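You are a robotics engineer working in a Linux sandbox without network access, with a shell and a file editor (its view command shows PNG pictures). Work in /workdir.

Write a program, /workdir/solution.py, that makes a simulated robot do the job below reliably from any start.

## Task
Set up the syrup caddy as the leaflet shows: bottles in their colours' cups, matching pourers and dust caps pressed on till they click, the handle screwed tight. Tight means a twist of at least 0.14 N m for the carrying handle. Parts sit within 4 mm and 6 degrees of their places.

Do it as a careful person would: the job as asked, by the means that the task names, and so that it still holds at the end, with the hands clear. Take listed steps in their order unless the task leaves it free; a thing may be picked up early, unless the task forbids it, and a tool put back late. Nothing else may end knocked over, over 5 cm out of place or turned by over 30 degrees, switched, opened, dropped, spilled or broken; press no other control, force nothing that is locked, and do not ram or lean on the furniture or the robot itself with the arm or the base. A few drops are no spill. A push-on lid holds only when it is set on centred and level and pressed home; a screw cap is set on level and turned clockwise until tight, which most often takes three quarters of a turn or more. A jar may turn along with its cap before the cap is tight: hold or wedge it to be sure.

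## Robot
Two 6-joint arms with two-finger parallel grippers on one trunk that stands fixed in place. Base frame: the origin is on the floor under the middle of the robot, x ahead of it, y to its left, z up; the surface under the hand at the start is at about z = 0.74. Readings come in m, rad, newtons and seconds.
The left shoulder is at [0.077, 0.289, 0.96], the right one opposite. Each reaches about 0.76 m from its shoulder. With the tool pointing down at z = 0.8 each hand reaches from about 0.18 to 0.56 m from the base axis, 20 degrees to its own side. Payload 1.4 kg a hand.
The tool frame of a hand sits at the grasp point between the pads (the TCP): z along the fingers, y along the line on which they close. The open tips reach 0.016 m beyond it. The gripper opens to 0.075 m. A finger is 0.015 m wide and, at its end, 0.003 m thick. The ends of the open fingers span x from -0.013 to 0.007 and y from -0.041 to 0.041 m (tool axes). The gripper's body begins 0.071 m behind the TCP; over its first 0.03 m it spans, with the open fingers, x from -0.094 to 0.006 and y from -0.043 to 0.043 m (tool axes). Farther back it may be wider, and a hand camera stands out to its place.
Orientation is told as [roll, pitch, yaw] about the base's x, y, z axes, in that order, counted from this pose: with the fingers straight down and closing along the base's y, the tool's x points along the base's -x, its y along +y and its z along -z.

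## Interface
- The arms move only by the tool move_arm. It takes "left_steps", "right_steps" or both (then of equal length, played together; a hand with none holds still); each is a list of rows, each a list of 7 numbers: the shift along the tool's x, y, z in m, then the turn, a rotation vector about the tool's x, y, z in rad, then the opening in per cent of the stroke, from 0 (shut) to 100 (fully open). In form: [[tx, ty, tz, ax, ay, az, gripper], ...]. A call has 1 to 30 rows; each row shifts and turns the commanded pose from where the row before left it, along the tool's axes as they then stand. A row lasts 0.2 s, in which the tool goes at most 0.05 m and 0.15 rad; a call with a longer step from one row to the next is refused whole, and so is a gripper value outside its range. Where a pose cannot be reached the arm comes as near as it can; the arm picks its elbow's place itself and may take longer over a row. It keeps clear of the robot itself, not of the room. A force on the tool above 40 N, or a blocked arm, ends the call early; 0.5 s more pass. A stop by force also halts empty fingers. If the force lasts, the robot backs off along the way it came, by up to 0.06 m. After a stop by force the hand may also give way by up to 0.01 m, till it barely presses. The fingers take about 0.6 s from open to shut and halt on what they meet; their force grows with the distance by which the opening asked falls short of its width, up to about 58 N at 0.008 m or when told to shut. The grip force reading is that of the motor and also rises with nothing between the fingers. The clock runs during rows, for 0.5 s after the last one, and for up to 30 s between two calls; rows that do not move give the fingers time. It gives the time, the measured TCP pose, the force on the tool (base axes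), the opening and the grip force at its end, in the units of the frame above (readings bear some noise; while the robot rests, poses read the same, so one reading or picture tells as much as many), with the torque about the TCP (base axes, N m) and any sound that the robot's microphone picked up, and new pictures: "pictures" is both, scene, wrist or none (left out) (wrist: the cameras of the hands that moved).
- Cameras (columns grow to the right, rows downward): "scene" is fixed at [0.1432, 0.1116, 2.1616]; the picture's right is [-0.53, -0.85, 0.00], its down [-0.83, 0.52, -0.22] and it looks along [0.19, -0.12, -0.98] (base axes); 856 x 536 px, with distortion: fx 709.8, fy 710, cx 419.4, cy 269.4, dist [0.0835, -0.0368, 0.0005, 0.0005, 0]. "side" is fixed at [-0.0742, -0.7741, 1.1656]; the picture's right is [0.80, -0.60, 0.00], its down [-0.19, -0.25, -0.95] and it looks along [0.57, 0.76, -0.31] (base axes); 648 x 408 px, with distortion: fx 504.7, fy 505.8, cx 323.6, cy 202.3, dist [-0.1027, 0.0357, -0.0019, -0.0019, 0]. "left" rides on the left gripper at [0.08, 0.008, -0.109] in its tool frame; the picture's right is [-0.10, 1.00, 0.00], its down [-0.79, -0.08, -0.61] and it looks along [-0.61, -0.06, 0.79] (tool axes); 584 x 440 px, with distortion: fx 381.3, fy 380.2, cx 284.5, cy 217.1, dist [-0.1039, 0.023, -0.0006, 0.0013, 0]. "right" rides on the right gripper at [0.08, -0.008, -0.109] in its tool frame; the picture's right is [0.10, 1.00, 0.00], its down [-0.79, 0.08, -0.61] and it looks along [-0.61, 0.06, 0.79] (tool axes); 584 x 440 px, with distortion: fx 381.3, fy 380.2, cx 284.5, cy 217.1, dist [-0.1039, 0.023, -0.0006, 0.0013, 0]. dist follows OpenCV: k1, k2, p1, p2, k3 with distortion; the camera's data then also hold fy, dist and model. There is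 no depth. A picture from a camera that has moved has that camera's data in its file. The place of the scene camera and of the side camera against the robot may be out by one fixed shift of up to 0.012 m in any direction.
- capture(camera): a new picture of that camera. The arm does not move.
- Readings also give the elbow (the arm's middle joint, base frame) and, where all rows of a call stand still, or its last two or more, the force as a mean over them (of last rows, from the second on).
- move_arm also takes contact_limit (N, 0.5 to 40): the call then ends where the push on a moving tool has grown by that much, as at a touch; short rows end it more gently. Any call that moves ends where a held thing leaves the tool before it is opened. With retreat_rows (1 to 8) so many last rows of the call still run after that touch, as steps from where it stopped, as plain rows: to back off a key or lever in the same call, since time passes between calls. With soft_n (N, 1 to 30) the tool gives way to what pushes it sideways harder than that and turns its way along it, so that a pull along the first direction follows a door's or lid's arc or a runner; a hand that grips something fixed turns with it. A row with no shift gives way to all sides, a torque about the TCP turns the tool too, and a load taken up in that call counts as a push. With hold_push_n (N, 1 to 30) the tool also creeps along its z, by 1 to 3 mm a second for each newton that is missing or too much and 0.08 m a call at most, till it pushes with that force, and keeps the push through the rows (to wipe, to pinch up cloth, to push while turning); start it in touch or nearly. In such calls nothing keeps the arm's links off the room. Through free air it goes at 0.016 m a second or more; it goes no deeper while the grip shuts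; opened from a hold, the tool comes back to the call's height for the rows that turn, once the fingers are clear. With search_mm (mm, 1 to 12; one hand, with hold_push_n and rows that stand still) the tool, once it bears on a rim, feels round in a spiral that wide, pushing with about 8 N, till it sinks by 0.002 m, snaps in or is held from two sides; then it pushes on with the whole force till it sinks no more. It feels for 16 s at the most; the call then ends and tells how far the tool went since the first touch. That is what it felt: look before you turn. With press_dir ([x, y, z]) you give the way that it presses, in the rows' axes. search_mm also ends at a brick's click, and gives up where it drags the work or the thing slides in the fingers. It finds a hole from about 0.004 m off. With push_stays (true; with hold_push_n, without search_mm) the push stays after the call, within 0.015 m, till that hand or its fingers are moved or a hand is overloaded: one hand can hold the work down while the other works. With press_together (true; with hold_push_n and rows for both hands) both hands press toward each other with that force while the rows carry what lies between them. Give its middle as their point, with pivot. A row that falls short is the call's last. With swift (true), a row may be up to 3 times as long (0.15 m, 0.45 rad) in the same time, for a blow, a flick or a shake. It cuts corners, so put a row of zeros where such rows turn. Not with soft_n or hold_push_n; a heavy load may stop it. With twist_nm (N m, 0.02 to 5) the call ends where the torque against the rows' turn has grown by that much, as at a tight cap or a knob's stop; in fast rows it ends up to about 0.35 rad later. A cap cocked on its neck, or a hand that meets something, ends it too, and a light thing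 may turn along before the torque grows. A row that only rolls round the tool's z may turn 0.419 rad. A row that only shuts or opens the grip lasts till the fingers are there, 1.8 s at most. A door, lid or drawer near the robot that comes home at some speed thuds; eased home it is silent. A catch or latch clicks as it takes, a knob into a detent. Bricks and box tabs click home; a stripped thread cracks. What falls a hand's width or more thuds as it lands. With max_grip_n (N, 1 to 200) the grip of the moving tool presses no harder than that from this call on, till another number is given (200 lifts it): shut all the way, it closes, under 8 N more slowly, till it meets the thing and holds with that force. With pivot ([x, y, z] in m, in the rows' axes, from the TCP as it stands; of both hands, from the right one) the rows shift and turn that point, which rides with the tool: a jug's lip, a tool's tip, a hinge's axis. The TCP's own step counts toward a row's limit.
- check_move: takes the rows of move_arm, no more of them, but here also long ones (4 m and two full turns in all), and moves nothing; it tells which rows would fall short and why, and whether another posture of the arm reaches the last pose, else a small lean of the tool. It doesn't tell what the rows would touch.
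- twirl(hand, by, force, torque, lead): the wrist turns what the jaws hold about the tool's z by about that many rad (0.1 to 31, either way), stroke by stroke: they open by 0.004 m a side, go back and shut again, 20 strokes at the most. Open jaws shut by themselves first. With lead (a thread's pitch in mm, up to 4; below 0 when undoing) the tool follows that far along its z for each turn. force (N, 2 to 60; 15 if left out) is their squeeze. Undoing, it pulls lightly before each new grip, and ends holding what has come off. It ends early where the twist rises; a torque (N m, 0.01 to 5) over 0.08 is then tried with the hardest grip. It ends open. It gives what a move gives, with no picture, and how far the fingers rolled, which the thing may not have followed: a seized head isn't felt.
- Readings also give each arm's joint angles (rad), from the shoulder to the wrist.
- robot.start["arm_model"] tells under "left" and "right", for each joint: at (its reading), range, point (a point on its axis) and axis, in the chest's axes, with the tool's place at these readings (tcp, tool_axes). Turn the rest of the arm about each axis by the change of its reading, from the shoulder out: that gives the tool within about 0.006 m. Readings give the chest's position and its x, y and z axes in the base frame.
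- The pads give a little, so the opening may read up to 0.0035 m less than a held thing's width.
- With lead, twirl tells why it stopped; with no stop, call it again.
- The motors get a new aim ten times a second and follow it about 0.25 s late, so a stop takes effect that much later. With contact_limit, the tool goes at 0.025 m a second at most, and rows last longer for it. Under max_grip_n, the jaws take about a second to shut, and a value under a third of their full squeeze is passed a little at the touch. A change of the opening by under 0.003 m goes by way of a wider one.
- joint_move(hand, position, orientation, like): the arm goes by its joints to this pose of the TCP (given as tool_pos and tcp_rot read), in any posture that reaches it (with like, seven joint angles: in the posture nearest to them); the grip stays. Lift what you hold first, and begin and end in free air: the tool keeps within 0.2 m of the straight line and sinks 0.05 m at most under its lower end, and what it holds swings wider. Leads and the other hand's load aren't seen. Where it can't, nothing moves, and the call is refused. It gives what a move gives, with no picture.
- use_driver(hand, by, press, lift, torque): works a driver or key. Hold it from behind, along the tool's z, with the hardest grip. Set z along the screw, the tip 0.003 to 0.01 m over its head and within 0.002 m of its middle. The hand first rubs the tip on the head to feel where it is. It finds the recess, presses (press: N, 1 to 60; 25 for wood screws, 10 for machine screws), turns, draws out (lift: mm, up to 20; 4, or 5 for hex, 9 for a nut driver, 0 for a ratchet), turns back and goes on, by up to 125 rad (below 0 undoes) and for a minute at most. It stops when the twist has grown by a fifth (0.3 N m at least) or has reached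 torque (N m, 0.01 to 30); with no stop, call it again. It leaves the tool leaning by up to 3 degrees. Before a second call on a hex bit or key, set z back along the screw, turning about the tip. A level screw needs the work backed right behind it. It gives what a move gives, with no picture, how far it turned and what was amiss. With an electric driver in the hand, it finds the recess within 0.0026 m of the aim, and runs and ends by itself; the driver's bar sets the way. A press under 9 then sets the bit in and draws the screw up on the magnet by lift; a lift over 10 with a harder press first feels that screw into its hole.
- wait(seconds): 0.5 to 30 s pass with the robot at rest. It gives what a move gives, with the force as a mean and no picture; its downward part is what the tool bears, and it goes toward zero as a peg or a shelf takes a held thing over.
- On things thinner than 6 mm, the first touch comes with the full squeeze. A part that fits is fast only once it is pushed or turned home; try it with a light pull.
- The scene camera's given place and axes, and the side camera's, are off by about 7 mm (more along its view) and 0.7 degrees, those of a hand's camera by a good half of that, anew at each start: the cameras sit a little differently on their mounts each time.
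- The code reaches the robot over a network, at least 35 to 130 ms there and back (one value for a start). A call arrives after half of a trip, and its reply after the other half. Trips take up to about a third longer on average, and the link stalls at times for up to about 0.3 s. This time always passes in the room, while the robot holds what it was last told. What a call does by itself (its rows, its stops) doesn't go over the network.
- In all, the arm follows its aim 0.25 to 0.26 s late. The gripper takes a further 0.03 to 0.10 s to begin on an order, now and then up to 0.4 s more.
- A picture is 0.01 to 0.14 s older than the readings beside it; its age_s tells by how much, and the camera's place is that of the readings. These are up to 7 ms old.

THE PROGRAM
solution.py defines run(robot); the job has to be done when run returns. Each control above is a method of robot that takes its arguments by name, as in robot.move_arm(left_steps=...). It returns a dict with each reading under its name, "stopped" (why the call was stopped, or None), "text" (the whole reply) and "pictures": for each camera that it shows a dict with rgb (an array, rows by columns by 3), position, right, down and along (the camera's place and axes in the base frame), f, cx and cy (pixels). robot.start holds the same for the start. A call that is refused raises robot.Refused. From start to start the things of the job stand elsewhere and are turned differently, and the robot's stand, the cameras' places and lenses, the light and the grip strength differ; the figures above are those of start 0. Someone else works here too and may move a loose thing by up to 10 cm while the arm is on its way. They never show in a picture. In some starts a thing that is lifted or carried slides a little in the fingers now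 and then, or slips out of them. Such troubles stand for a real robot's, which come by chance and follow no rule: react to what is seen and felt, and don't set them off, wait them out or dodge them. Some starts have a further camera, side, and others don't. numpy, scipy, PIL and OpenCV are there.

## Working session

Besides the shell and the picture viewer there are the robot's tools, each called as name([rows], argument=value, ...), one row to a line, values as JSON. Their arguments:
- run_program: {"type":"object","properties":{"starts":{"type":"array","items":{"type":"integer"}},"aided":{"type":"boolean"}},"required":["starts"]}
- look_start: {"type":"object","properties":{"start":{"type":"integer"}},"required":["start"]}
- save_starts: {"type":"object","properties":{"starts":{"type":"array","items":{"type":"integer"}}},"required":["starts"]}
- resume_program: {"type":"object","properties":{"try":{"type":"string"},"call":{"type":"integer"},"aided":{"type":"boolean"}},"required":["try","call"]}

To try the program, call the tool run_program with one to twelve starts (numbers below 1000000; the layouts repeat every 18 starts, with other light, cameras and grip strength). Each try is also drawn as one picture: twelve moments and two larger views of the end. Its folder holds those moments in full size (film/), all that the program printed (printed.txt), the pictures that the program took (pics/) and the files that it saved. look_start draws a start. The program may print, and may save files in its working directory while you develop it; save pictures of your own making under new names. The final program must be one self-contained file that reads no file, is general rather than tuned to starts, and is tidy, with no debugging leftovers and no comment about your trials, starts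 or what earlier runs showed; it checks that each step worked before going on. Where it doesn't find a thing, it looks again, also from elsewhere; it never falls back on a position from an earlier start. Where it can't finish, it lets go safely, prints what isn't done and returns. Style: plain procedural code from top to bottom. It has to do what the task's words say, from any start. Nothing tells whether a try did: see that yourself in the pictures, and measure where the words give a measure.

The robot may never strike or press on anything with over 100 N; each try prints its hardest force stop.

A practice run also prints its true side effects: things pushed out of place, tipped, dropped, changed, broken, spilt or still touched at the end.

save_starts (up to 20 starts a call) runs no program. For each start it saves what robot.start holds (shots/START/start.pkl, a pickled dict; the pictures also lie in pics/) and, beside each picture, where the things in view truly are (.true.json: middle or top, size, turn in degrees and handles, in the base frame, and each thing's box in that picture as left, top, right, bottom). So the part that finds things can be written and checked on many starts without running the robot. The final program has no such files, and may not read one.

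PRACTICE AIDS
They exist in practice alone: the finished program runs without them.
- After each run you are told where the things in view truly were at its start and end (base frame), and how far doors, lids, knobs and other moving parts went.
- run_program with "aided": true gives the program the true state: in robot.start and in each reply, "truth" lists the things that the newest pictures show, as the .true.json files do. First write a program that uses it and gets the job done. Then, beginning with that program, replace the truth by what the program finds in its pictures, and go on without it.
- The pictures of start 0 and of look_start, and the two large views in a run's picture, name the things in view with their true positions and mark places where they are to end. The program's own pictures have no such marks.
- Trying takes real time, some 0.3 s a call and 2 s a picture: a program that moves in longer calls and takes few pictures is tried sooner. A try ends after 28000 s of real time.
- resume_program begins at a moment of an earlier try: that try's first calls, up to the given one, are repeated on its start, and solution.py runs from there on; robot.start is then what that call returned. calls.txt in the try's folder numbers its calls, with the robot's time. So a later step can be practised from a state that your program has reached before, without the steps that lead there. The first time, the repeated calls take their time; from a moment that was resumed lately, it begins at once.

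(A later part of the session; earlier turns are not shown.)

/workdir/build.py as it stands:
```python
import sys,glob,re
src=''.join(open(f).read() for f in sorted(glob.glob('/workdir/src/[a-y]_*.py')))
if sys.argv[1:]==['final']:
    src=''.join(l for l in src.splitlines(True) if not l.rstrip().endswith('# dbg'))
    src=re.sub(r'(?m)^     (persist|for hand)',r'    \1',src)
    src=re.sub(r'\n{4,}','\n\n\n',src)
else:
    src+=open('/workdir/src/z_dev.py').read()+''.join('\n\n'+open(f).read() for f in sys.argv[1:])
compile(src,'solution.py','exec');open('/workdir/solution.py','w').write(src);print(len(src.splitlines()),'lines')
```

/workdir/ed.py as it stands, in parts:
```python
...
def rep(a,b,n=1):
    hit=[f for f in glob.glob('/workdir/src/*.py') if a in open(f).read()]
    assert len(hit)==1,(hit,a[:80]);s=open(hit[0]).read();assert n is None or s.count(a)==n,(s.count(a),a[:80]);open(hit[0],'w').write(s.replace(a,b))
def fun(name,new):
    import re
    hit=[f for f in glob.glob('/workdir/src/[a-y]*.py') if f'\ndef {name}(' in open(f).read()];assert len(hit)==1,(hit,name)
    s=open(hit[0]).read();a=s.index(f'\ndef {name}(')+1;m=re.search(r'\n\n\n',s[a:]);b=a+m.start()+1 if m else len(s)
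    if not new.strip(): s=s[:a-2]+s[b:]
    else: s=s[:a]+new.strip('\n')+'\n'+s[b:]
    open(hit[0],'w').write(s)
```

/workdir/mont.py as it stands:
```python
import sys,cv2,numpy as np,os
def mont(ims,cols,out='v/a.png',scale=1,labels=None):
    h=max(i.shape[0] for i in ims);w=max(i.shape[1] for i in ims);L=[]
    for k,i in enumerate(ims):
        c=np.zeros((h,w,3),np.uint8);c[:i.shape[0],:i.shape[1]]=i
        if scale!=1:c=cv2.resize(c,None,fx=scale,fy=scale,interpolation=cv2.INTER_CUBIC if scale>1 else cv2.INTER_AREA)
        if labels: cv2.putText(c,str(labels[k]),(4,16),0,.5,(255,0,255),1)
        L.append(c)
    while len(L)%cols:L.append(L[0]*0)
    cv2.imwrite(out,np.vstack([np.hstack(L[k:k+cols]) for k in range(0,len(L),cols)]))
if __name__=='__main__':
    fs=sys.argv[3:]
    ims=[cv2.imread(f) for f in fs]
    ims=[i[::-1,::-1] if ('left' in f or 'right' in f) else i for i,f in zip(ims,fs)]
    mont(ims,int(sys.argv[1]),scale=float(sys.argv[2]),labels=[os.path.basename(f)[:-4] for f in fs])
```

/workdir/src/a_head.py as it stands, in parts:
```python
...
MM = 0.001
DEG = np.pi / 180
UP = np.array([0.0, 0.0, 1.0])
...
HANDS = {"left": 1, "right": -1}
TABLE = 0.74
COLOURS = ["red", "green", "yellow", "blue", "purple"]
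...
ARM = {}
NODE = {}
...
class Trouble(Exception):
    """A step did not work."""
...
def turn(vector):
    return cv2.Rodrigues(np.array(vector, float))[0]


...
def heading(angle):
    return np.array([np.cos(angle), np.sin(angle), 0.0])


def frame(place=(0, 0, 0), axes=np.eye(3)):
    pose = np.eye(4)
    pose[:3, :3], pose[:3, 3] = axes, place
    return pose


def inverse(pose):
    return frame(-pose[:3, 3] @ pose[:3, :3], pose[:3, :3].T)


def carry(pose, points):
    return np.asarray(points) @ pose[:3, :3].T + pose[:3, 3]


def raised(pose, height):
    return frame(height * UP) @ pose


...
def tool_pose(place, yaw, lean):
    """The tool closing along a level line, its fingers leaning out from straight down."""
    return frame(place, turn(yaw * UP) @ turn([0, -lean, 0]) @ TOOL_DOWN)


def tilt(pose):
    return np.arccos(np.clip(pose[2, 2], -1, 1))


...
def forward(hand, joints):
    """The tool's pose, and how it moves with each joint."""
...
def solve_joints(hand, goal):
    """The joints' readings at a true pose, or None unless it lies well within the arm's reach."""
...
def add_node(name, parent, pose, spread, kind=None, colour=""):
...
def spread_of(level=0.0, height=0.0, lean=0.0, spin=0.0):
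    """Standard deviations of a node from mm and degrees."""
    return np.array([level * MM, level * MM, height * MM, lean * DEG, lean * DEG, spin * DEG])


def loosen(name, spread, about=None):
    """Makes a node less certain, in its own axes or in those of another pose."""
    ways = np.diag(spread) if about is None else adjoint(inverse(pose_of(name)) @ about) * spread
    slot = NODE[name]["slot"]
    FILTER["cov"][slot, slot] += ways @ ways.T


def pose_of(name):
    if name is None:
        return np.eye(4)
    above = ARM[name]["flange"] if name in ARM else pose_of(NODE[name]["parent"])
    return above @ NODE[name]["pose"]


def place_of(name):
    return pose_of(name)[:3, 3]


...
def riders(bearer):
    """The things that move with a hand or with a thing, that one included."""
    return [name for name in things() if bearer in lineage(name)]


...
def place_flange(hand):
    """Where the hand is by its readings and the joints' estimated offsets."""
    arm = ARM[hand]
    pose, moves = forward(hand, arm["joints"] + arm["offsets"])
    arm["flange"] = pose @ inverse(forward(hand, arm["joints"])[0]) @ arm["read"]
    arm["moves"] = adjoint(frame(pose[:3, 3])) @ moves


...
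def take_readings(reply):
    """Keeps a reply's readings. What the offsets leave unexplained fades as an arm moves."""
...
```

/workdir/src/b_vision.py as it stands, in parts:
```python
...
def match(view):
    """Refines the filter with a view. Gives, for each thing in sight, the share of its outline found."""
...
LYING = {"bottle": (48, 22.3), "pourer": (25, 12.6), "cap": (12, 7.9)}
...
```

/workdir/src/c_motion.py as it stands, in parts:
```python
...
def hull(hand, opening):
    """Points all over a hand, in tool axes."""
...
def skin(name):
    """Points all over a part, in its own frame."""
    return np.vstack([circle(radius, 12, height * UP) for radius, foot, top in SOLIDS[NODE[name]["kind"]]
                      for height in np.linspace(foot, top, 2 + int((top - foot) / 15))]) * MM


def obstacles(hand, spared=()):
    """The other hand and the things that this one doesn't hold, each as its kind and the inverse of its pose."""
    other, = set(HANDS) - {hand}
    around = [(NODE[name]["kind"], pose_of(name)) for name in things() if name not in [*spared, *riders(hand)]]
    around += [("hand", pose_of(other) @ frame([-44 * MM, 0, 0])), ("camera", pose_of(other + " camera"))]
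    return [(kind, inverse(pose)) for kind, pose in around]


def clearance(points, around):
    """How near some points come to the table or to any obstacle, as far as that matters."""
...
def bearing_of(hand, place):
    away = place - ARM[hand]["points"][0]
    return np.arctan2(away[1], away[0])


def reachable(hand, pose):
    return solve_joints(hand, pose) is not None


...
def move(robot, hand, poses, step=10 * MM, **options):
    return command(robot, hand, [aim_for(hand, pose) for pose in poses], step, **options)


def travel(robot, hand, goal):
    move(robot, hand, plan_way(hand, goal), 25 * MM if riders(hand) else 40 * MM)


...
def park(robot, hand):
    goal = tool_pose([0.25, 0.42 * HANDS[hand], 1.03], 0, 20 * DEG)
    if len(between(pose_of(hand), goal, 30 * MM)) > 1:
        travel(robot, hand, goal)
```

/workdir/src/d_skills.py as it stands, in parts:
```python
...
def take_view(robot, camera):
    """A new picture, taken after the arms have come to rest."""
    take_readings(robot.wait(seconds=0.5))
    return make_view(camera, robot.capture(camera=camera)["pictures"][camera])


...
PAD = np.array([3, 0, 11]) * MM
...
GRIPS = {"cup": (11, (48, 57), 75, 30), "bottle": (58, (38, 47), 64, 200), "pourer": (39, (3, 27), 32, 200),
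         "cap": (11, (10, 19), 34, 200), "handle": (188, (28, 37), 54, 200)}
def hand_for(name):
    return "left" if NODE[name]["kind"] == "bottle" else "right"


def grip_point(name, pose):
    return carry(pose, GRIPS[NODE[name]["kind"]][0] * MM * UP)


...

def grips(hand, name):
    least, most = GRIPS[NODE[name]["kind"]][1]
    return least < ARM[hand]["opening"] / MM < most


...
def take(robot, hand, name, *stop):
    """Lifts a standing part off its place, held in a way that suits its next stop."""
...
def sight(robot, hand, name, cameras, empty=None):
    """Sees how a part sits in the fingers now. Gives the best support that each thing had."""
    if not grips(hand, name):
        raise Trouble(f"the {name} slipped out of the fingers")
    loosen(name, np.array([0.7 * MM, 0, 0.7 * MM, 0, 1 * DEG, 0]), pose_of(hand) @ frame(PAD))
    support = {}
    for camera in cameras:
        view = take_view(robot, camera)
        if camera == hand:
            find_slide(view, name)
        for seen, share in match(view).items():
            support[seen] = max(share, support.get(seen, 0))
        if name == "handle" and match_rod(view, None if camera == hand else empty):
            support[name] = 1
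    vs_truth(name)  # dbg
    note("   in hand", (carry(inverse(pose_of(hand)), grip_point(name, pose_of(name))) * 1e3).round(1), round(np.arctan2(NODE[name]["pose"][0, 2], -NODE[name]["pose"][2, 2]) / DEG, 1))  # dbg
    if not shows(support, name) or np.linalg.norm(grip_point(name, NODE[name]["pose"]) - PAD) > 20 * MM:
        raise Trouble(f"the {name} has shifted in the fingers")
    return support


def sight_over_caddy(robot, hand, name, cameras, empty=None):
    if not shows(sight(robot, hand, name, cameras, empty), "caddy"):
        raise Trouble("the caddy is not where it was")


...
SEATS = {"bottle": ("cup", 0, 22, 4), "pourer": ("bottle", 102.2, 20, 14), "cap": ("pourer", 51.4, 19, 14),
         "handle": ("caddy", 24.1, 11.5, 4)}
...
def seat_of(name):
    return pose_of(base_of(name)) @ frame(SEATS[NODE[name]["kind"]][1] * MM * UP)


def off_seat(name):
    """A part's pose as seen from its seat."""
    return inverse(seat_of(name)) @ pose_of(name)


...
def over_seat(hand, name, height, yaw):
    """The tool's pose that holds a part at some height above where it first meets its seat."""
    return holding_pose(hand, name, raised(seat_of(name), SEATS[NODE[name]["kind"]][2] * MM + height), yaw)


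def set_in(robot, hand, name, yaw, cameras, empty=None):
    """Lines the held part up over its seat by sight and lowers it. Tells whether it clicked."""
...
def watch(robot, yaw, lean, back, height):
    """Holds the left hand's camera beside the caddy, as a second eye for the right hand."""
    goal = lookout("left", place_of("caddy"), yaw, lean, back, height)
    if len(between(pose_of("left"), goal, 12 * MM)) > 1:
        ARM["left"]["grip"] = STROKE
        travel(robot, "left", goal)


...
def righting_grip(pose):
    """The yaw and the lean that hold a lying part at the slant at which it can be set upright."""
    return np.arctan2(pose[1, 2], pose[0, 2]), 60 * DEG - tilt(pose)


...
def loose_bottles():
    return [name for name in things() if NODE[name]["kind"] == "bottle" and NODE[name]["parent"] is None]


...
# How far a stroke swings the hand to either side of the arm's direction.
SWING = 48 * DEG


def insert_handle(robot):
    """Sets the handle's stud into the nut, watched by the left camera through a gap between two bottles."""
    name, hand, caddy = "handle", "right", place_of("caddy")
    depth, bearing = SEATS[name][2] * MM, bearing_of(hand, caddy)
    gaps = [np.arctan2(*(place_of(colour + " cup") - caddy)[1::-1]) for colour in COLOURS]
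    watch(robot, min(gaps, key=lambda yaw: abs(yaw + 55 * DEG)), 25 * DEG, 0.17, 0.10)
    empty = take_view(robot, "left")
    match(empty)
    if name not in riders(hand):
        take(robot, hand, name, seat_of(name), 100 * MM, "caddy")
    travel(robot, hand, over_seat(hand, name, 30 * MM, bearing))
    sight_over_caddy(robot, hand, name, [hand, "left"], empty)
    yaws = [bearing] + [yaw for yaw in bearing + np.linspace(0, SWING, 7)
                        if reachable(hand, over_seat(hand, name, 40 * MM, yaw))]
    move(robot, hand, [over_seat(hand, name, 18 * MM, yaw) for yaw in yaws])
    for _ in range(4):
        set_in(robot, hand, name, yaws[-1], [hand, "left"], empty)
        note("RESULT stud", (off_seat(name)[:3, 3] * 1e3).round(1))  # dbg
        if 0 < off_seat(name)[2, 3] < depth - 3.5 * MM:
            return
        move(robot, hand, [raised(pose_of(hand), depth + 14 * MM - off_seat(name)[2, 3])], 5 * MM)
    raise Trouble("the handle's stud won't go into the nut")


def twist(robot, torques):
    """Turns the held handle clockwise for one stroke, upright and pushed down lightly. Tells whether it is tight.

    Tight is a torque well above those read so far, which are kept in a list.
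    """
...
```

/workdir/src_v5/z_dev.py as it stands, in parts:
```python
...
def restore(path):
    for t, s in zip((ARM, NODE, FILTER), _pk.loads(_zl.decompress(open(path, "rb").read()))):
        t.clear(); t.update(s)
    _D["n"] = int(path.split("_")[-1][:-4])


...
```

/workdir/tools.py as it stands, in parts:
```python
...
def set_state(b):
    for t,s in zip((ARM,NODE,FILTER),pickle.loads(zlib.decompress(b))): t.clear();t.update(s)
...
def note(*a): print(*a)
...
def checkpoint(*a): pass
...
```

```bash
cd /workdir && cat tools.py | head -60; cat ed.py; cat exp8.py; cat calls.py
```

```text
import pickle,time,sys,glob,copy,os
exec(''.join(open(f).read() for f in sorted(glob.glob('/workdir/src/[a-y]_*.py'))))
from kin import truth
from vis import loadlog
from mont import mont
np.set_printoptions(suppress=True,linewidth=220)
def tname(n): return {'caddy':'syrup caddy base'}.get(n,n.replace('bottle','syrup bottle').replace('cap','dust cap'))
def overlay(v,k=2,flip=True,mask=True):
    im=cv2.resize(np.clip(v['rgb'][...,::-1],0,255).astype(np.uint8),None,fx=k,fy=k,interpolation=cv2.INTER_CUBIC)
    e=outlines(v)
    if len(e['owner']):
      m,f=find_edges(v,e,2.5)
      for u,ok in zip(e['pixel'],f&(abs(m)<1.5)): cv2.circle(im,(int((u[0]+.5)*k*16-8),int((u[1]+.5)*k*16-8)),14,(255,255,0) if ok else (255,0,255),-1,cv2.LINE_AA,4)
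    if mask:
      c,_=cv2.findContours(cv2.resize(open_sight(v),None,fx=k,fy=k,interpolation=0).astype(np.uint8),cv2.RETR_LIST,cv2.CHAIN_APPROX_NONE);cv2.drawContours(im,c,-1,(0,140,255),1)
    return im[::-1,::-1].copy() if flip and v['camera']!='scene camera' else im
def side_view(v,name,r,h0,h1,k=6,prof=True):
    T=pose_of(name);d=T[:3,3]-place_of(v['camera']);s=unit(np.cross(d,T[:3,2]))
    x,h=np.meshgrid(np.arange(-r,r,1/k),np.arange(h1,h0,-1/k));im=np.clip(cv2.remap(v['rgb'],*project(v,T[:3,3]+x[...,None]*MM*s+h[...,None]*MM*T[:3,2]).astype(np.float32).transpose(2,0,1),cv2.INTER_CUBIC)[...,::-1],0,255).astype(np.uint8).copy()
    for hh in range(int(np.ceil(h0/10)*10),h1,10): cv2.line(im,(0,int((h1-hh)*k)),(12,int((h1-hh)*k)),(0,0,255));cv2.putText(im,str(hh),(13,int((h1-hh)*k)+4),0,.4,(0,0,255))
    if prof:
      for p in SHAPES[NODE[name]['kind']]:
        cv2.polylines(im,[np.array([[(r+a)*k,(h1-b)*k] for a,b,_ in p]).astype(np.int32)],False,(255,0,255))
    return im
def init_truth(i):
    T=truth(i);b=T['syrup caddy base']
    add_node('caddy',None,frame(b['centre'][:2]+[TABLE],turn(UP*(b['yaw']-90)*DEG)),spread_of(.3,0,0,.3),'caddy')
    for cup,c in zip(circle(CUP_CIRCLE,5),COLOURS): add_node(c+' cup','caddy',frame(cup+22*MM*UP),spread_of(),'cup',c)
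    for c in COLOURS:
        if c+' syrup bottle' in T: add_node(c+' bottle',None,frame(T[c+' syrup bottle']['centre'][:2]+[TABLE]),spread_of(.3),'bottle',c)
    o={'pourer':'yellow blue red purple green'.split(),'cap':'blue green purple yellow red'.split()}
    P=np.array([T[f'{c} pourer']['centre'] for c in o['pourer']]);d=P[4]-P[0];R=turn(UP*np.arctan2(d[1],d[0]));p=P.mean(0)-R@rack_slot('pourer',2);p[2]=TABLE
    add_node('rack',None,frame(p,R),spread_of(.2,0,0,.15),'rack')
    for k in o:
        for j,c in enumerate(o[k]): add_node(f'{c} {k}','rack',frame(rack_slot(k,j)),spread_of(.1),k,c)
    add_node("sleeve", "rack", frame(rack_slot("sleeve", 5.08)), spread_of(1), "sleeve");add_node("handle", "sleeve", np.eye(4), spread_of(0.5, 0.5, 1), "handle")
def shape_index():
    ix={};n=0
    for k,ps in SHAPES.items():
        for j,p in enumerate(ps): ix[k,j]=n;n+=2*len(p)
    return ix,n+1
def shape_rows(v,sup,reach=3,campri=(1e-3,4e-3)):
    ix,N=shape_index();e=outlines(v)
    if not len(e['owner']): return np.zeros((N,N)),np.zeros(N)
    m,f=find_edges(v,e,reach);names=[n for n in set(e['owner']) if sup.get(n,0)>.3 or n in('handle','sleeve')]
    A=np.zeros((len(m),N+6+2*len(names)));w=f/(1+(m/.7)**2)*np.isin(e['owner'],names)
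    A[:,N:N+6]=e['rate']@adjoint(pose_of(v['camera']))*np.repeat(campri,3)
    for q,n in enumerate(names):
        I=np.flatnonzero(e['owner']==n);T=pose_of(n);X=carry(inverse(T),e['point'][I]);g=e['rate'][I,:3]@T[:3,:3];k=NODE[n]['kind']
        rh=np.c_[np.hypot(X[:,0],X[:,1]),X[:,2]]/MM;gr=np.c_[(g[:,:2]*unit(X[:,:2])).sum(1),g[:,2]]*MM;got=np.zeros(len(I),bool)
        if k=='cup': A[I,N-1]=g[:,:2]@unit(NODE[n]['pose'][:2,3])*MM
        elif k!='caddy': A[I,N+6+2*q:N+8+2*q]=g[:,:2]*.2*MM
        for j,p in enumerate(SHAPES[k]):
            C=np.array([a[:2] for a in p],float)
            for s in range(len(C)-1):
                d=C[s+1]-C[s];t=np.clip((rh-C[s])@d/(d@d),0,1);on=(np.linalg.norm(C[s]+t[:,None]*d-rh,axis=1)<1e-3)&~got;got|=on;o=ix[k,j]+2*s
                A[I[on],o:o+2]=gr[on]*(1-t[on,None]);A[I[on],o+2:o+4]=gr[on]*t[on,None]
    H=A.T@(A*w[:,None]);b=A.T@(w*m);K=np.linalg.inv(H[N:,N:]+np.eye(len(H)-N))
    return H[:N,:N]-H[:N,N:]@K@H[N:,:N],b[:N]-H[:N,N:]@K@b[N:]
def shape_update(H,b,sig=.3,skip=()):
import glob
def rep(a,b,n=1):
    hit=[f for f in glob.glob('/workdir/src/*.py') if a in open(f).read()]
    assert len(hit)==1,(hit,a[:80]);s=open(hit[0]).read();assert n is None or s.count(a)==n,(s.count(a),a[:80]);open(hit[0],'w').write(s.replace(a,b))
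def fun(name,new):
    import re
    hit=[f for f in glob.glob('/workdir/src/[a-y]*.py') if f'\ndef {name}(' in open(f).read()];assert len(hit)==1,(hit,name)
    s=open(hit[0]).read();a=s.index(f'\ndef {name}(')+1;m=re.search(r'\n\n\n',s[a:]);b=a+m.start()+1 if m else len(s)
    if not new.strip(): s=s[:a-2]+s[b:]
    else: s=s[:a]+new.strip('\n')+'\n'+s[b:]
    open(hit[0],'w').write(s)
_travel = travel
_DROP = {"todo": set(), "arm": None}


def travel(robot, hand, goal):
    held = riders(hand)
    if held and held[0] in _DROP["todo"] and np.linalg.norm(goal[:3, 3] - place_of(hand)) > 0.1:
        _DROP["todo"].discard(held[0]); _DROP["arm"] = hand
    return _travel(robot, hand, goal)


def arm_drops(robot, rng):
    mv = robot.move_arm

    def move_arm(**kw):
        hand = _DROP["arm"]
        if hand:
            _DROP["arm"] = None
            rows = kw[hand + "_steps"]; k = int(len(rows) * rng.uniform(0.15, 0.7))
            rows = [list(r) for r in rows[:k + 5]]
            for r in rows[k:k + 2]: r[6] = min(100, 100 * ARM[hand]["opening"] / STROKE + 25)
            out = dict(mv(**{hand + "_steps": rows})); out["stopped"] = "DROPPED " + riders(hand)[0]
            return out
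        return mv(**kw)
    robot.move_arm = move_arm


def experiment(robot):
    rng = np.random.default_rng(int(abs(robot.start["left_tool_pos"][1]) * 1e4))
    arm_drops(robot, rng)
    begin(robot.start)
    persist(robot, survey)
    for hand in HANDS: persist(robot, calibrate, hand)
    persist(robot, bring_caddy)
    _DROP["todo"] = {f"{c} {k}" for k, n in (("pourer", 3), ("cap", 3)) for c in rng.permutation(COLOURS)[:n]}
    for i in range(5):
        if i == 4: _DROP["todo"] |= {c + " bottle" for c in COLOURS}
        try: persist(robot, fit_next_bottle)
        except Trouble: give_up(robot, loose_bottles() + [n for n in things() if NODE[n].get("fallen")])
    order = sorted(COLOURS, key=lambda colour: -np.linalg.norm(place_of(colour + " cup") - ARM["right"]["points"][0]))
    for kind in ("pourer", "cap"):
        for c in order:
            name = f"{c} {kind}"
            if is_done(base_of(name)) and (name in _DROP["todo"] or kind == "pourer"):
                try: persist(robot, fit, name)
                except Trouble: give_up(robot, [name])


def persist(robot, step, *details):
    checkpoint(f"{step.__name__} {details}")
    for attempt in range(3):
        try:
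            if attempt: recover(robot)
            return step(robot, *details)
        except (Trouble, robot.Refused) as trouble:
            note("TROUBLE", trouble); checkpoint("trouble")
    raise Trouble("too many")


def give_up(robot, names):
    note("GIVE UP", names)
    for n in names: NODE[n]["fallen"] = False
    for hand in HANDS:
        for n in riders(hand):
            park(robot, hand); set_grip(robot, hand, STROKE); add_node(n, "rack", frame([0, 1, 0]), spread_of(1))
    for n in names:
        if NODE[n]["parent"] is None: attach(n, "scene camera")
exec(open('/workdir/tools.py').read())
L=load(sys.argv[1]);h=sys.argv[4] if len(sys.argv)>4 else 'right'
for n in range(int(sys.argv[2]),int(sys.argv[3])+1):
    e=L[n];o=e['out']
    if e['name']=='move_arm':
        rd=frame(o[h+'_tool_pos'],Rotation.from_euler('xyz',o[h+'_tcp_rot']).as_matrix()@TOOL_DOWN)
        print(n,next(iter(e['kw']))[0],len(next(iter(e['kw'].values()))),o[h+'_tool_pos'],o[h+'_tcp_rot'],'lag',(gap(rd,e['aim'][h])*1e3).round(),o[h+'_ft_force'],o[h+'_torque'],o[h+'_opening'],[l for l in o['text'].split('\n') if 'heard' in l])
```

```bash
cd /workdir && for d in runs/016_start*; do echo "== $d"; grep -a "TROUBLE\|GIVE UP\|lay out" $d/notes.txt | cut -c1-110 | sed 's/TROUBLE the \(left\|right\) arm stopped: //' | tr '\n' '|'; echo; done; sed -n 60,200p tools.py | grep -n "^def " 
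```

```text
== runs/016_start10
222 DROPPED red bottle|294 DROPPED purple pourer|309 lay out [ 0.33  -0.18   0.752] -75 19 25|391 DROPPED blue pourer|406 lay out [ 0.33  -0.18   0.752] 75 43 25|443 stopped in row 12 (right hand): the held thing left the tool; the commanded|464 lay out [ 0.224 -0.089  0.752] 45 66 10|472 TROUBLE the fingers missed the blue pourer|472 GIVE UP ['blue pourer']|487 DROPPED red pourer|502 lay out [ 0.33  -0.18   0.752] 30 106 10|683 DROPPED red cap|760 DROPPED yellow cap|793 TROUBLE can't find the yellow cap|823 TROUBLE can't find the yellow cap|823 GIVE UP ['yellow cap']|
== runs/016_start13
218 DROPPED red bottle|375 DROPPED yellow pourer|448 DROPPED red pourer|463 lay out [ 0.33  -0.18   0.751] 0 311 10|472 TROUBLE the fingers missed the red pourer|486 lay out [ 0.33  -0.18   0.751] 0 318 10|497 TROUBLE the fingers missed the red pourer|497 GIVE UP ['red pourer']|512 DROPPED green pourer|527 lay out [ 0.33  -0.18   0.752] -15 -6 10|550 TROUBLE the green pourer is not where it was|629 DROPPED purple cap|720 DROPPED green cap|
== runs/016_start23
218 DROPPED red bottle|250 TROUBLE can't find the red bottle|280 TROUBLE can't find the red bottle|280 GIVE UP ['red bottle', 'red bottle']|341 DROPPED purple pourer|356 TROUBLE there is no room to grip the purple pourer where it lies|368 TROUBLE there is no room to grip the purple pourer where it lies|368 GIVE UP ['purple pourer']|384 DROPPED yellow pourer|509 DROPPED blue cap|525 TROUBLE there is no room to grip the blue cap|539 TROUBLE there is no room to grip the blue cap|539 GIVE UP ['blue cap']|552 DROPPED green cap|
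== runs/016_start3
221 DROPPED purple bottle|238 lay out [0.33  0.18  0.761] 0 25 25|409 DROPPED purple pourer|486 DROPPED yellow pourer|564 DROPPED red pourer|688 DROPPED blue cap|769 DROPPED purple cap|784 TROUBLE there is no room to grip the purple cap where it lies|796 TROUBLE there is no room to grip the purple cap where it lies|796 GIVE UP ['purple cap']|812 DROPPED yellow cap|827 TROUBLE there is no room to grip the yellow cap where it lies|839 TROUBLE there is no room to grip the yellow cap where it lies|839 GIVE UP ['yellow cap']|
== runs/016_start5
219 DROPPED purple bottle|336 DROPPED purple pourer|418 DROPPED yellow pourer|433 lay out [ 0.33  -0.18   0.751] 45 82 10|565 DROPPED green pourer|645 DROPPED blue cap|725 DROPPED yellow cap|809 DROPPED red cap|832 stopped in row 3 (right hand): the force on the tool passed its limit at 50|
== runs/016_start8
40 TROUBLE the yellow bottle is not where it was|47 TROUBLE the yellow bottle is not where it was|54 TROUBLE the yellow bottle is not where it was|54 GIVE UP ['red bottle', 'green bottle', 'yellow bottle', 'blue bottle', 'purple bottle']|57 TROUBLE the yellow bottle is not where it was|64 TROUBLE the yellow bottle is not where it was|71 TROUBLE the yellow bottle is not where it was|71 GIVE UP []|74 TROUBLE the yellow bottle is not where it was|81 TROUBLE the yellow bottle is not where it was|88 TROUBLE the yellow bottle is not where it was|88 GIVE UP []|91 TROUBLE the yellow bottle is not where it was|98 TROUBLE the yellow bottle is not where it was|105 TROUBLE the yellow bottle is not where it was|105 GIVE UP []|108 TROUBLE the yellow bottle is not where it was|115 TROUBLE the yellow bottle is not where it was|122 TROUBLE the yellow bottle is not where it was|122 GIVE UP []|
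1:def shape_update(H,b,sig=.3,skip=()):
7:def show_shapes():
10:def colour_stats(v,sup,CS):
17:def show_colours(CS):
21:def load(d):
24:def set_state(b):
26:def view_at(e,state=True):
30:def note(*a): print(*a)
31:def vs_truth(*a): pass
32:def checkpoint(*a): pass
33:def sups(sup): return " ".join(f"{n[0] if ' ' in n else ''}{n.split()[-1][:3].capitalize()}{min(9, int(x * 10))}" for n, x in sorted(sup.items(), key=lambda p: p[0].split()[::-1]))
```

```bash
cd /workdir && cp -r src src_v6 && cat > t30.py <<'E'
exec(open('/workdir/tools.py').read())
for d,n,name in (('016_start23',356,'purple pourer'),('016_start23',525,'blue cap'),('016_start3',784,'purple cap'),('016_start3',827,'yellow cap'),('016_start23',250,'red bottle'),('016_start10',793,'yellow cap'),('016_start13',472,'red pourer'),('016_start10',472,'blue pourer')):
    set_state(open(f'runs/{d}/cp_{n}.bin','rb').read())
    p=pose_of(name);g=grip_point(name,p)
    print(d,n,name,NODE[name]['parent'],g.round(3),'tilt',round(tilt(p)/DEG),'yaw',round(righting_grip(p)[0]/DEG),'in caddy',(carry(inverse(pose_of('caddy')),g)*1e3).round(),round(np.linalg.norm((g-place_of('caddy'))[:2])*1e3),'in rack',(carry(inverse(pose_of('rack')),g)*1e3).round())
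E
python3 t30.py; grep -a "TRUTH red bottle" runs/016_start23/notes.txt | tail -2 | cut -c1-200; grep -a "TRUTH yellow cap" runs/016_start10/notes.txt | tail -2 | cut -c1-200; ls runs/016_start23/film | head -20
```

```text
016_start23 356 purple pourer None [ 0.444 -0.215  0.752] tilt 94 yaw -91 in caddy [ -78. -210.   12.] 224 in rack [-61. -68.  12.]
016_start23 525 blue cap None [ 0.486 -0.077  0.751] tilt 1 yaw 26 in caddy [  25. -111.   11.] 113 in rack [-203.  -45.   11.]
016_start3 784 purple cap None [ 0.413 -0.228  0.748] tilt 90 yaw 79 in caddy [-125. -182.    8.] 221 in rack [-60. -60.   8.]
016_start3 827 yellow cap None [ 0.439 -0.116  0.749] tilt 88 yaw -164 in caddy [ -41. -104.    9.] 112 in rack [-174.  -47.    9.]
016_start23 250 red bottle None [0.336 0.012 0.82 ] tilt 0 yaw 0 in caddy [-59.  40.  80.] 71 in rack [-274. -202.   80.]
016_start10 793 yellow cap None [ 0.458 -0.332  0.781] tilt 0 yaw 0 in caddy [  79. -319.   41.] 329 in rack [ 28. -23.  41.]
016_start13 472 red pourer None [ 0.393 -0.123  0.751] tilt 93 yaw 131 in caddy [ -81. -111.   11.] 138 in rack [-133. -173.   11.]
016_start10 472 blue pourer scene camera [ 0.223 -0.09   0.753] tilt 94 yaw -114 in caddy [-184. -110.   13.] 215 in rack [-172. -293.   13.]
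277    TRUTH red bottle true [306  74 780] tilt 70 est-true [ -1.4   5.4 -17.6] est tilt 89.9
280    TRUTH red bottle true [306  74 780] tilt 70 est-true [ 3.  -1.6 21.3] est tilt 0.0
820    TRUTH yellow cap true [ 468 -324  785] tilt 34 est-true [-5.6 -6.3 -5.1] est tilt 95.1
823    TRUTH yellow cap true [ 468 -324  785] tilt 34 est-true [-6.1 -6.8 -4.1] est tilt 96.9
00_0s.png
01_44s.png
02_92s.png
03_132s.png
04_210s.png
05_301s.png
06_428s.png
07_494s.png
08_569s.png
09_659s.png
10_718s.png
11_780s.png
```

```bash
cd /workdir && cat > e2.py <<'E'
from ed import *
rep('''    loosen(name, np.array([0.7 * MM, 0, 0.7 * MM, 0, 1 * DEG, 0]), pose_of(hand) @ frame(PAD))
''','''    loosen_in_fingers(hand, name, (0.2 if name == "handle" else 1) * DEG)
''')
rep('''def grips(hand, name):''','''def loosen_in_fingers(hand, name, swivel):
    """Allows for a held part having crept between the pads, and swivelled by some angle."""
    loosen(name, np.array([0.7 * MM, 0, 0.7 * MM, 0, swivel, 0]), pose_of(hand) @ frame(PAD))


def grips(hand, name):''')
fun('insert_handle','''
def insert_handle(robot):
    """Sets the handle's stud into the nut, watched by the left camera through a gap between two bottles.

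    The hand swings round on the way down, so that this camera sees the rod's slant from two sides.
    """
    name, hand, caddy = "handle", "right", place_of("caddy")
    depth, bearing = SEATS[name][2] * MM, bearing_of(hand, caddy)
    gaps = [np.arctan2(*(place_of(colour + " cup") - caddy)[1::-1]) for colour in COLOURS]
    watch(robot, min(gaps, key=lambda yaw: abs(yaw - WATCH_YAW)), 25 * DEG, 0.17, 0.10)
    empty = take_view(robot, "left")
    match(empty)
    if name not in riders(hand):
        take(robot, hand, name, seat_of(name), 100 * MM, "caddy")
    for _ in range(4):
        travel(robot, hand, over_seat(hand, name, 30 * MM, bearing))
        loosen_in_fingers(hand, name, 1 * DEG)
        sight_over_caddy(robot, hand, name, [hand, "left"], empty)
        yaws = [bearing] + [yaw for yaw in bearing + np.linspace(0, SWING, 7)
                            if reachable(hand, over_seat(hand, name, 40 * MM, yaw))]
        move(robot, hand, [over_seat(hand, name, 18 * MM, yaw) for yaw in yaws])
        set_in(robot, hand, name, yaws[-1], [hand, "left"], empty)
        note("RESULT stud", (off_seat(name)[:3, 3] * 1e3).round(1))  # dbg
        if 0 < off_seat(name)[2, 3] < depth - 3.5 * MM:
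            return
        move(robot, hand, [raised(pose_of(hand), depth + 20 * MM - off_seat(name)[2, 3])], 5 * MM)
    raise Trouble("the handle's stud won't go into the nut")
''')
rep('''SWING = 48 * DEG
''','''SWING = 48 * DEG
WATCH_YAW = -35 * DEG
''')
E
python3 e2.py; cat > exp10.py <<'E'
def experiment(robot):
    global WATCH_YAW
    restore(CP)
    WATCH_YAW = WY * DEG
    for k in range(REPS):
        insert_handle(robot)
        checkpoint("in nut")
        move(robot, "right", [raised(pose_of("right"), 30 * MM)], 5 * MM)
        if k == 1: WATCH_YAW = -30 * DEG
E
sed -n 80,93p tools.py; cat rs.sh; cat exp7.py | head -20;  sed -n '/CHECKPOINT screw/,/CHECKPOINT in nut/p' runs/018_start28/notes.txt | grep -av "lower\|TRUTH" | cut -c1-150 | head -60
```

```text
def load(d):
    L=loadlog(d if '/' in d else 'runs/'+d)
    return {e['n']:e for e in L}
def set_state(b):
    for t,s in zip((ARM,NODE,FILTER),pickle.loads(zlib.decompress(b))): t.clear();t.update(s)
def view_at(e,state=True):
    if state: set_state(e['state'])
    if 'left_tool_pos' in e['out']: take_readings(e['out'])
    c,p=next(iter(e['out']['pictures'].items()));return make_view(c,{**p,'rgb':cv2.imdecode(p['rgb'],1)})
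def note(*a): print(*a)
def vs_truth(*a): pass
def checkpoint(*a): pass
def sups(sup): return " ".join(f"{n[0] if ' ' in n else ''}{n.split()[-1][:3].capitalize()}{min(9, int(x * 10))}" for n, x in sorted(sup.items(), key=lambda p: p[0].split()[::-1]))
# summary of a batch
for d in runs/$1_*; do echo "== $d $(grep END $d/notes.txt | cut -d' ' -f3-) snaps $(grep -c snap $d/notes.txt)"
echo -n "  slides:"; awk '$2=="CHECKPOINT"{c=$4 $5} $2=="slide" && ($3>2||$3<-2){gsub(/[(),\047]/,"",c);printf " %s@%s:%s",c,$1,$3}' $d/notes.txt
echo -n " | stud:"; grep "RESULT stud" $d/notes.txt | cut -d' ' -f4- | tr '\n' ' '; echo -n "h "; grep STROKE $d/notes.txt | sed -n '1p;$p' | cut -d' ' -f5 | tr '\n' ' '
awk '$2=="turn"{gsub(/[\[\]]/," "); print $3":"$(NF-3)}' $d/notes.txt | tail -3 | tr '\n' ' '; awk '$2=="turn"{gsub(/[\[\]]/," "); f=sqrt($9^2+$10^2+$11^2); if(f>m)m=f} END{print "maxF",m}' $d/notes.txt
grep "TROUBLE\|!!" $d/notes.txt | grep -v "None \['heard: snap'\]" | cut -c1-110 | head -${2:-2}; done
def experiment(robot):
    restore("/workdir/runs/012_start3/cp_9.bin"); take_readings(robot.start)
    hand = "right"; match_fingertips(take_view(robot, hand), hand)
    base = _state()
    def probe(tag):
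        v = take_view(robot, hand); keep = _state()
        loosen(hand, spread_of(6, 6, 2, 2)); s = _match(v); _match(v)
        g = gap(ARM[hand]['read'], pose_of(hand)); R = turn(UP * bearing_of(hand, place_of(hand)))
        note("P", tag, round(s.get('caddy', 0), 1), (g[:3] @ R * 1e3).round(1), (g[3:] @ R / DEG).round(1), ARM[hand]['joints'], ARM[hand]['force'])
        for t, s in zip((ARM, NODE, FILTER), _pk.loads(_zl.decompress(keep))): t.clear(); t.update(s)
    c = place_of("caddy"); yaw = bearing_of(hand, c) - 15 * DEG
    travel(robot, hand, lookout(hand, c, yaw, 15 * DEG, .13, .17)); probe("a"); probe("b")
    take_readings(robot.wait(seconds=2)); probe("c")
    for d in (-10, -20, -30, -40, 40, 30, 20, 10):
        shift(robot, hand, np.r_[d * MM * heading(yaw), 0, 0, 0]); probe(d)
    for d in (-8, -8, 8, 8):
        shift(robot, hand, np.r_[0, 0, 0, d * DEG * heading(yaw + np.pi / 2)]); probe(f"lean{-d}")
752 CHECKPOINT screw_handle ()
752 way left 0 [[0.382, 0.159, 0.84]]
755    look left  0.3s gBot2 pBot7 rBot6 yBot7 Cad5 gCup7 pCup7 rCup8 yCup5
755 lean handle (30, -18, 16)
755 way right 0 [[0.461, -0.434, 1.017]]
758    look right 0.2s Han6
761    look right 0.2s Han9
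764    look right 0.2s Han7
767 settled 3 [-0.5  0.  -0.1 -0.9  1.   2.3]
768 gripped handle 0.0326 [ 0.3 -0.3 -0.   2.2 -0.4 -1.7]
775    slide 0.0 0263000000000000000000000000
775    look right 0.2s Han7
775 rod right camera [2.  0.4] [ 87. 168.] 0.65 0.26
775    in hand [ 3.2  0.  10.8] -30.1
775 way right 0 [[0.478, -0.438, 1.099], [0.371, -0.242, 1.099], [0.401, -0.021, 1.099], [0.416, -0.009, 1.005]]
778    slide 0.0 0273000000000000000000000000
778    look right 0.2s bBot4 pBot5 bCap9 pCap9 rCap9 yCap9 Han7 bPou8 pPou7 rPou9
778 rod right camera [ 0.  -0.2] [ 84. 168.] 0.63 0.47
780    look left  0.3s gBot2 pBot7 rBot7 yBot6 Cad6 gCup6 pCup8 rCup8 yCup7
780 rod left camera [1.2 0.4] [15. 60.] 0.53 0.31
780    in hand [ 2.8  0.1 11.8] -30.8
784    slide 0.0 0261000000000000000000000000
784    look right 0.2s pBot0 rBot4 Cad0 bCap9 gCap9 pCap9 rCap9 Han7 bPou9 pPou6 rPou7
784 rod right camera [0. 0.] [ 87. 162.] 0.61 0.37
786    look left  0.3s gBot2 pBot7 rBot7 yBot6 Cad6 gCup6 pCup8 rCup9 yCup7
786 rod left camera [0.8 0.2] [15. 72.] 0.47 0.29
786    in hand [ 2.6  0.1 12.2] -31.5
789    slide 0.0 0272000000000000000000000000
789    look right 0.3s pBot5 rBot4 bCap9 gCap9 pCap9 rCap9 Han8 bPou9 gPou0 pPou7 rPou6
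789 rod right camera [-0.2  0. ] [ 87. 162.] 0.69 0.45
791    look left  0.3s gBot2 pBot8 rBot7 yBot5 Cad5 gCup6 pCup8 rCup8 yCup7
791 rod left camera [0.4 0.4] [15. 87.] 0.56 0.31
791    in hand [ 2.8  0.1 12.1] -32.2
793 settled 2 [ 0.3 -0.  -0.4 -1.7 -1.9 -3.9]
799 RESULT stud [-1.2  0.9 10.3]
802    slide 0.0 0262000000000000000000000000
802    look right 0.2s pBot2 rBot5 bCap9 gCap9 pCap9 rCap9 Han6 bPou9 pPou6 rPou6
802 rod right camera [-0.2  0. ] [ 90. 162.] 0.65 0.4
804    look left  0.3s gBot2 pBot7 rBot6 yBot6 Cad6 gCup6 pCup8 rCup8 yCup7
804 rod left camera [-0.4 -0.4] [15. 75.] 0.49 0.33
804    in hand [ 2.7  0.1 12.2] -31.9
807    slide 0.0 0262000000000000000000000000
807    look right 0.3s pBot5 rBot2 bCap9 gCap9 pCap9 rCap9 Han6 bPou9 pPou6 rPou6
807 rod right camera [-0.2  0. ] [ 90. 156.] 0.69 0.46
809    look left  0.3s gBot2 pBot7 rBot7 yBot5 Cad5 gCup6 pCup8 rCup9 yCup6
809 rod left camera [0. 0.] [15. 84.] 0.54 0.31
809    in hand [ 2.7  0.1 12.3] -32.2
812 settled 3 [ 0.  -0.1  0.9 -0.5 -1.3 -0.9]
822 RESULT stud [ 0.9 -0.   4. ]
822 CHECKPOINT in nut
```

```bash
cd /workdir && cat > exp10.py <<'E'
def experiment(robot):
    global WATCH_YAW
    restore("/workdir/runs/018_start28/cp_752.bin"); take_readings(robot.start)
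    for wy in (-55, -55, -35, -35):
        WATCH_YAW = wy * DEG
        note("WATCH", wy)
        insert_handle(robot)
        checkpoint("in nut")
        move(robot, "right", [raised(pose_of("right"), 30 * MM)], 5 * MM)
        park(robot, "right")
E
python3 build.py exp10.py
```

```text
1946 lines
```

resume_program(try="018_start28", call=752)

```text
start 28: the program ran to its end; ended at 1159 s after 159 calls; force stops 0; side effects: syrup handle is still touched; picture: runs/025_start28/film.png
truly, at the start (base frame, m): syrup caddy base middle [0.607, 0.034, 0.762], turned -123.0 degrees; red syrup bottle middle [0.355, 0.239, 0.801], turned -85.0 degrees; green syrup bottle middle [0.685, 0.231, 0.801], turned -82.0 degrees; yellow syrup bottle middle [0.528, 0.293, 0.801], turned -81.0 degrees; blue syrup bottle middle [0.396, 0.161, 0.801], turned -64.0 degrees; purple syrup bottle middle [0.627, 0.42, 0.801], turned -98.0 degrees; red pourer middle [0.521, -0.278, 0.785], turned -99.0 degrees; red dust cap middle [0.456, -0.373, 0.782], turned -99.0 degrees; green pourer middle [0.505, -0.381, 0.785], turned -99.0 degrees; green dust cap middle [0.48, -0.219, 0.782], turned -99.0 degrees; yellow pourer middle [0.537, -0.175, 0.785], turned -99.0 degrees; yellow dust cap middle [0.464, -0.322, 0.782], turned -99.0 degrees; blue pourer middle [0.529, -0.227, 0.785], turned -99.0 degrees; blue dust cap middle [0.488, -0.168, 0.782], turned -99.0 degrees; purple pourer middle [0.513, -0.329, 0.785], turned -99.0 degrees; purple dust cap middle [0.472, -0.27, 0.782], turned -99.0 degrees
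truly, at the end (base frame, m): syrup caddy base middle [0.423, -0.002, 0.762], turned -131.0 degrees; red syrup bottle middle [0.373, 0.043, 0.823], turned -112.0 degrees; green syrup bottle middle [0.365, -0.037, 0.823], turned -124.0 degrees; yellow syrup bottle middle [0.438, -0.068, 0.823], turned -173.0 degrees; blue syrup bottle middle [0.491, -0.009, 0.823], turned -78.0 degrees; purple syrup bottle middle [0.449, 0.059, 0.823], turned -141.0 degrees; red pourer middle [0.373, 0.043, 0.899], turned -5.0 degrees; red dust cap middle [0.373, 0.043, 0.928], turned -11.0 degrees; green pourer middle [0.365, -0.037, 0.899], turned -46.0 degrees; green dust cap middle [0.365, -0.037, 0.928], turned -65.0 degrees; yellow pourer middle [0.438, -0.068, 0.899], turned -80.0 degrees; yellow dust cap middle [0.438, -0.068, 0.928], turned -63.0 degrees; blue pourer middle [0.491, -0.009, 0.899], turned -63.0 degrees; blue dust cap middle [0.491, -0.009, 0.928], turned -63.0 degrees; purple pourer middle [0.449, 0.059, 0.899], turned -53.0 degrees; purple dust cap middle [0.449, 0.059, 0.928], turned -53.0 degrees
```

```bash
cd /workdir && grep -a "WATCH\|RESULT\|in hand\|rod left\|!!\|way left\|Trace\|Trouble" runs/025_start28/notes.txt | cut -c1-130; sed -n '/WATCH -35/,$p' runs/025_start28/notes.txt | grep -a "lower" | head -14 | cut -c1-75
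```

```text
752 WATCH -55
752 way left 0 [[0.382, 0.159, 0.84]]
774    in hand [ 2.4 -0.1  9.8] -30.3
779 rod left camera [-0.4 -0.4] [15. 60.] 0.56 0.31
779    in hand [2.3 0.  9.7] -30.3
785 rod left camera [1.  0.4] [15. 72.] 0.5 0.29
785    in hand [ 2.4 -0.1  9.8] -30.4
790 rod left camera [0. 0.] [15. 87.] 0.56 0.34
790    in hand [ 2.2 -0.1  9.9] -30.5
805 RESULT stud [-0.6 -0.2  4.9]
807 WATCH -55
814 rod left camera [-2.  -1.2] [15. 60.] 0.63 0.37
814    in hand [ 2.4 -0.1  9.5] -29.8
820 rod left camera [0.8 0.8] [15. 72.] 0.5 0.31
820    in hand [ 2.9 -0.1  9. ] -30.0
825 rod left camera [ 0.8 -0.2] [15. 87.] 0.57 0.31
825    in hand [ 2.8 -0.1  9.2] -30.3
840 RESULT stud [-0.6  0.5  5.4]
842 WATCH -35
842 way left 0 [[0.384, 0.158, 0.844], [0.32, 0.186, 0.844], [0.249, 0.01, 0.844], [0.249, 0.01, 0.84]]
850 rod left camera [-2.4 -2.4] [15. 51.] 0.64 0.38
850    in hand [ 2.1 -0.1 10.1] -29.9
856 rod left camera [0.4 0.4] [15. 63.] 0.56 0.36
856    in hand [ 2.4 -0.1  9.7] -29.9
861 rod left camera [0. 0.] [15. 81.] 0.67 0.42
861    in hand [ 2.5 -0.1  9.6] -29.9
873 RESULT stud [-0.4 -0.6  4.6]
875 WATCH -35
882 rod left camera [-1.4 -1.2] [15. 51.] 0.6 0.3
882    in hand [ 2.2 -0.1  9.9] -29.2
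888 rod left camera [0. 0.] [15. 66.] 0.56 0.3
888    in hand [ 2.2 -0.1  9.9] -29.2
893 rod left camera [0.4 0. ] [15. 81.] 0.62 0.32
893    in hand [ 2.2 -0.1 10.1] -29.4
909 RESULT stud [-0.9  1.   5.1]
864   lower [ 0.4 -0.3 12. ] tilt 0.1 push 0.3 F [ 2.   1.7 -1.3] lag [ -0.
865   lower [-0.2  0.8 10.8] tilt 0.1 push -0.1 F [ 2.1  1.9 -1.5] lag [  0
866   lower [ 0.3 -0.2  9.6] tilt 0.1 push 0.4 F [ 0.9  0.1 -1.1] lag [  0.
867   lower [0.1 1.1 9.8] tilt 0.3 push 0.6 F [ 0.9  0.8 -0.8] lag [  0.5  
868   lower [0.5 0.  7.6] tilt 0.1 push 0.7 F [ 1.9  1.1 -0.6] lag [  0.   
869   lower [0.7 0.2 6.9] tilt 0.2 push -0.0 F [ 1.8  1.2 -1.2] lag [ 0.  -
870   lower [ 0.  -0.7  7. ] tilt 0.1 push -0.1 F [-0.4  0.1 -1.3] lag [ -0
871   lower [-0.1  0.   6.4] tilt 0.1 push 0.3 F [ 0.9  0.3 -0.9] lag [ -0.
872   lower [-0.6  0.5  5.3] tilt 0.1 push 3.8 F [1.9 0.9 2.6] lag [  0.6  
873   lower [-0.4 -0.6  4.6] tilt 0.1 push 5.1 F [ 1.5 -0.2  3.9] lag [-0.5
901   lower [ 0.4 -2.1 13.3] tilt 0.2 push -0.9 F [ 2.3  2.2 -1. ] lag [ 0.
902   lower [ 0.2 -1.2 11.6] tilt 0.2 push -0.6 F [ 1.4  0.9 -1.2] lag [ 0.
903   lower [ 0.1  0.3 11.6] tilt 0.1 push 0.2 F [ 0.8  0.2 -0.8] lag [ 0.5
904   lower [ 0.5  0.2 11.5] tilt 0.1 push -0.8 F [ 1.2 -0.2 -1.7] lag [ 0.
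```

```bash
cd /workdir && cat > t31.py <<'E'
exec(open('/workdir/tools.py').read())
from multiprocessing import Pool
def note(*a): pass
def gp(name,pose,yaw,lean,shy=0):
    return tool_pose(grip_point(name,pose),yaw,lean)@frame([0,shy*6*MM,0],turn([shy*12*DEG,0,0]))@frame(-PAD)
def room(hand,name,pose,*g,rise=70):
    tool,points=gp(name,pose,*g),hull(hand,GRIPS[NODE[name]["kind"]][2]*MM)
    return clearance(carry(tool,points),obstacles(hand,[name]))>-2*MM and reachable(hand,tool) and reachable(hand,raised(tool,rise*MM))
def one(a):
    d,kind,seed=a;rng=np.random.default_rng(seed)
    L=[l for l in open(d+'/notes.txt',errors='ignore') if 'CHECKPOINT fit' in l and kind in l]
    l=L[rng.integers(len(L))];set_state(open(f'{d}/cp_{l.split()[0]}.bin','rb').read())
    name=rng.choice(loose_bottles()) if kind=='bottle' else l.split("'")[1];hand=hand_for(name)
    for h in HANDS:
        g=tool_pose([0.25,0.42*HANDS[h],1.03],0,20*DEG);ARM[h]['joints']=solve_joints(h,g);ARM[h]['read']=forward(h,ARM[h]['joints'])[0];place_flange(h)
    around=obstacles(hand,[name]);mid,r=np.array(LYING[kind])*MM
    a,b=place_of(name),seat_of(name)[:3,3]
    for _ in range(1000):
        p=a+(b-a)*rng.uniform()+rng.normal(size=3)*.03;p[2]=TABLE+r;yaw=rng.uniform(0,2*np.pi)
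        mk=lambda p,yaw:frame(p,turn(yaw*UP)@turn([0,np.pi/2,0]))@frame(-mid*UP)
        cl=lambda p,yaw:clearance(carry(raised(mk(p,yaw),3*MM),skin(name)),around)
        if cl(p,yaw)>0.5*MM: break
    wall=False
    for _ in range(int(rng.exponential(50))):
        s=MM*heading(yaw+np.pi/2)
        for dy in (0,.1,-.1):
            if cl(p+s,yaw+dy)>0.3*MM: p=p+s;yaw+=dy;break
        else: wall=True;break
    pose=mk(p,yaw);add_node(name,None,pose,spread_of(1))
    ok=lambda turns,leans,shys=(0,),rise=70:any(room(hand,name,pose,yaw+t*DEG,l*DEG,s,rise=rise) for t in turns for l in leans for s in shys)
    L5=(10,25,-10,40,55)
    steps=[lambda:room(hand,name,pose,*righting_grip(pose)),lambda:ok((0,180),(10,25,-10)),lambda:ok((0,180),L5,rise=35),lambda:kind=='cap' and ok((90,-90),L5,rise=35),lambda:ok((25,-25,155,205),L5,rise=35),lambda:ok((0,180,25,-25,155,205),L5,(1,-1),35),lambda:ok((0,180,25,-25,155,205),L5,(2,-2),35),lambda:True]
    return kind,next(i for i,s in enumerate(steps) if s()),wall,p[:2].round(3),round(np.linalg.norm((p-place_of('caddy'))[:2])*1e3)
if __name__=='__main__':
    D=sorted(glob.glob('runs/018_start*'))
    with Pool(os.cpu_count()) as P: R=P.map(one,[(D[i%len(D)],k,i) for k in LYING for i in range(150)])
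    print('direct old moreleans ends skew shy shy2 none')
    for k in LYING: print(k,np.bincount([r[1] for r in R if r[0]==k],minlength=8),'wall',sum(r[2] for r in R if r[0]==k),[(r[2],r[3].tolist(),r[4]) for r in R if r[0]==k and r[1]==7][:10])
E
nproc; time OMP_NUM_THREADS=1 python3 t31.py
```

```text
2
direct old moreleans ends skew shy shy2 none
bottle [18 80 10  0 11 26  3  2] wall 29 [(False, [0.66, 0.28], 370), (True, [0.581, 0.315], 353)]
pourer [ 8 54  3  0 22 40  7 16] wall 61 [(True, [0.469, -0.149], 162), (True, [0.492, -0.156], 176), (True, [0.539, -0.01], 119), (False, [0.43, -0.118], 125), (True, [0.567, -0.2], 245), (True, [0.501, -0.177], 199), (False, [0.421, -0.125], 129), (True, [0.562, -0.278], 317), (True, [0.419, -0.115], 120), (False, [0.511, -0.099], 141)]
cap [11 49 16 47  9  6  0 12] wall 53 [(False, [0.515, -0.104], 139), (True, [0.459, -0.137], 137), (False, [0.621, 0.055], 214), (False, [0.528, 0.063], 126), (True, [0.425, -0.111], 115), (True, [0.387, -0.151], 159), (False, [0.437, -0.144], 149), (True, [0.521, -0.027], 121), (True, [0.453, -0.136], 144), (True, [0.431, -0.15], 151)]
real	0m24.227s
user	0m45.068s
sys	0m0.162s
```

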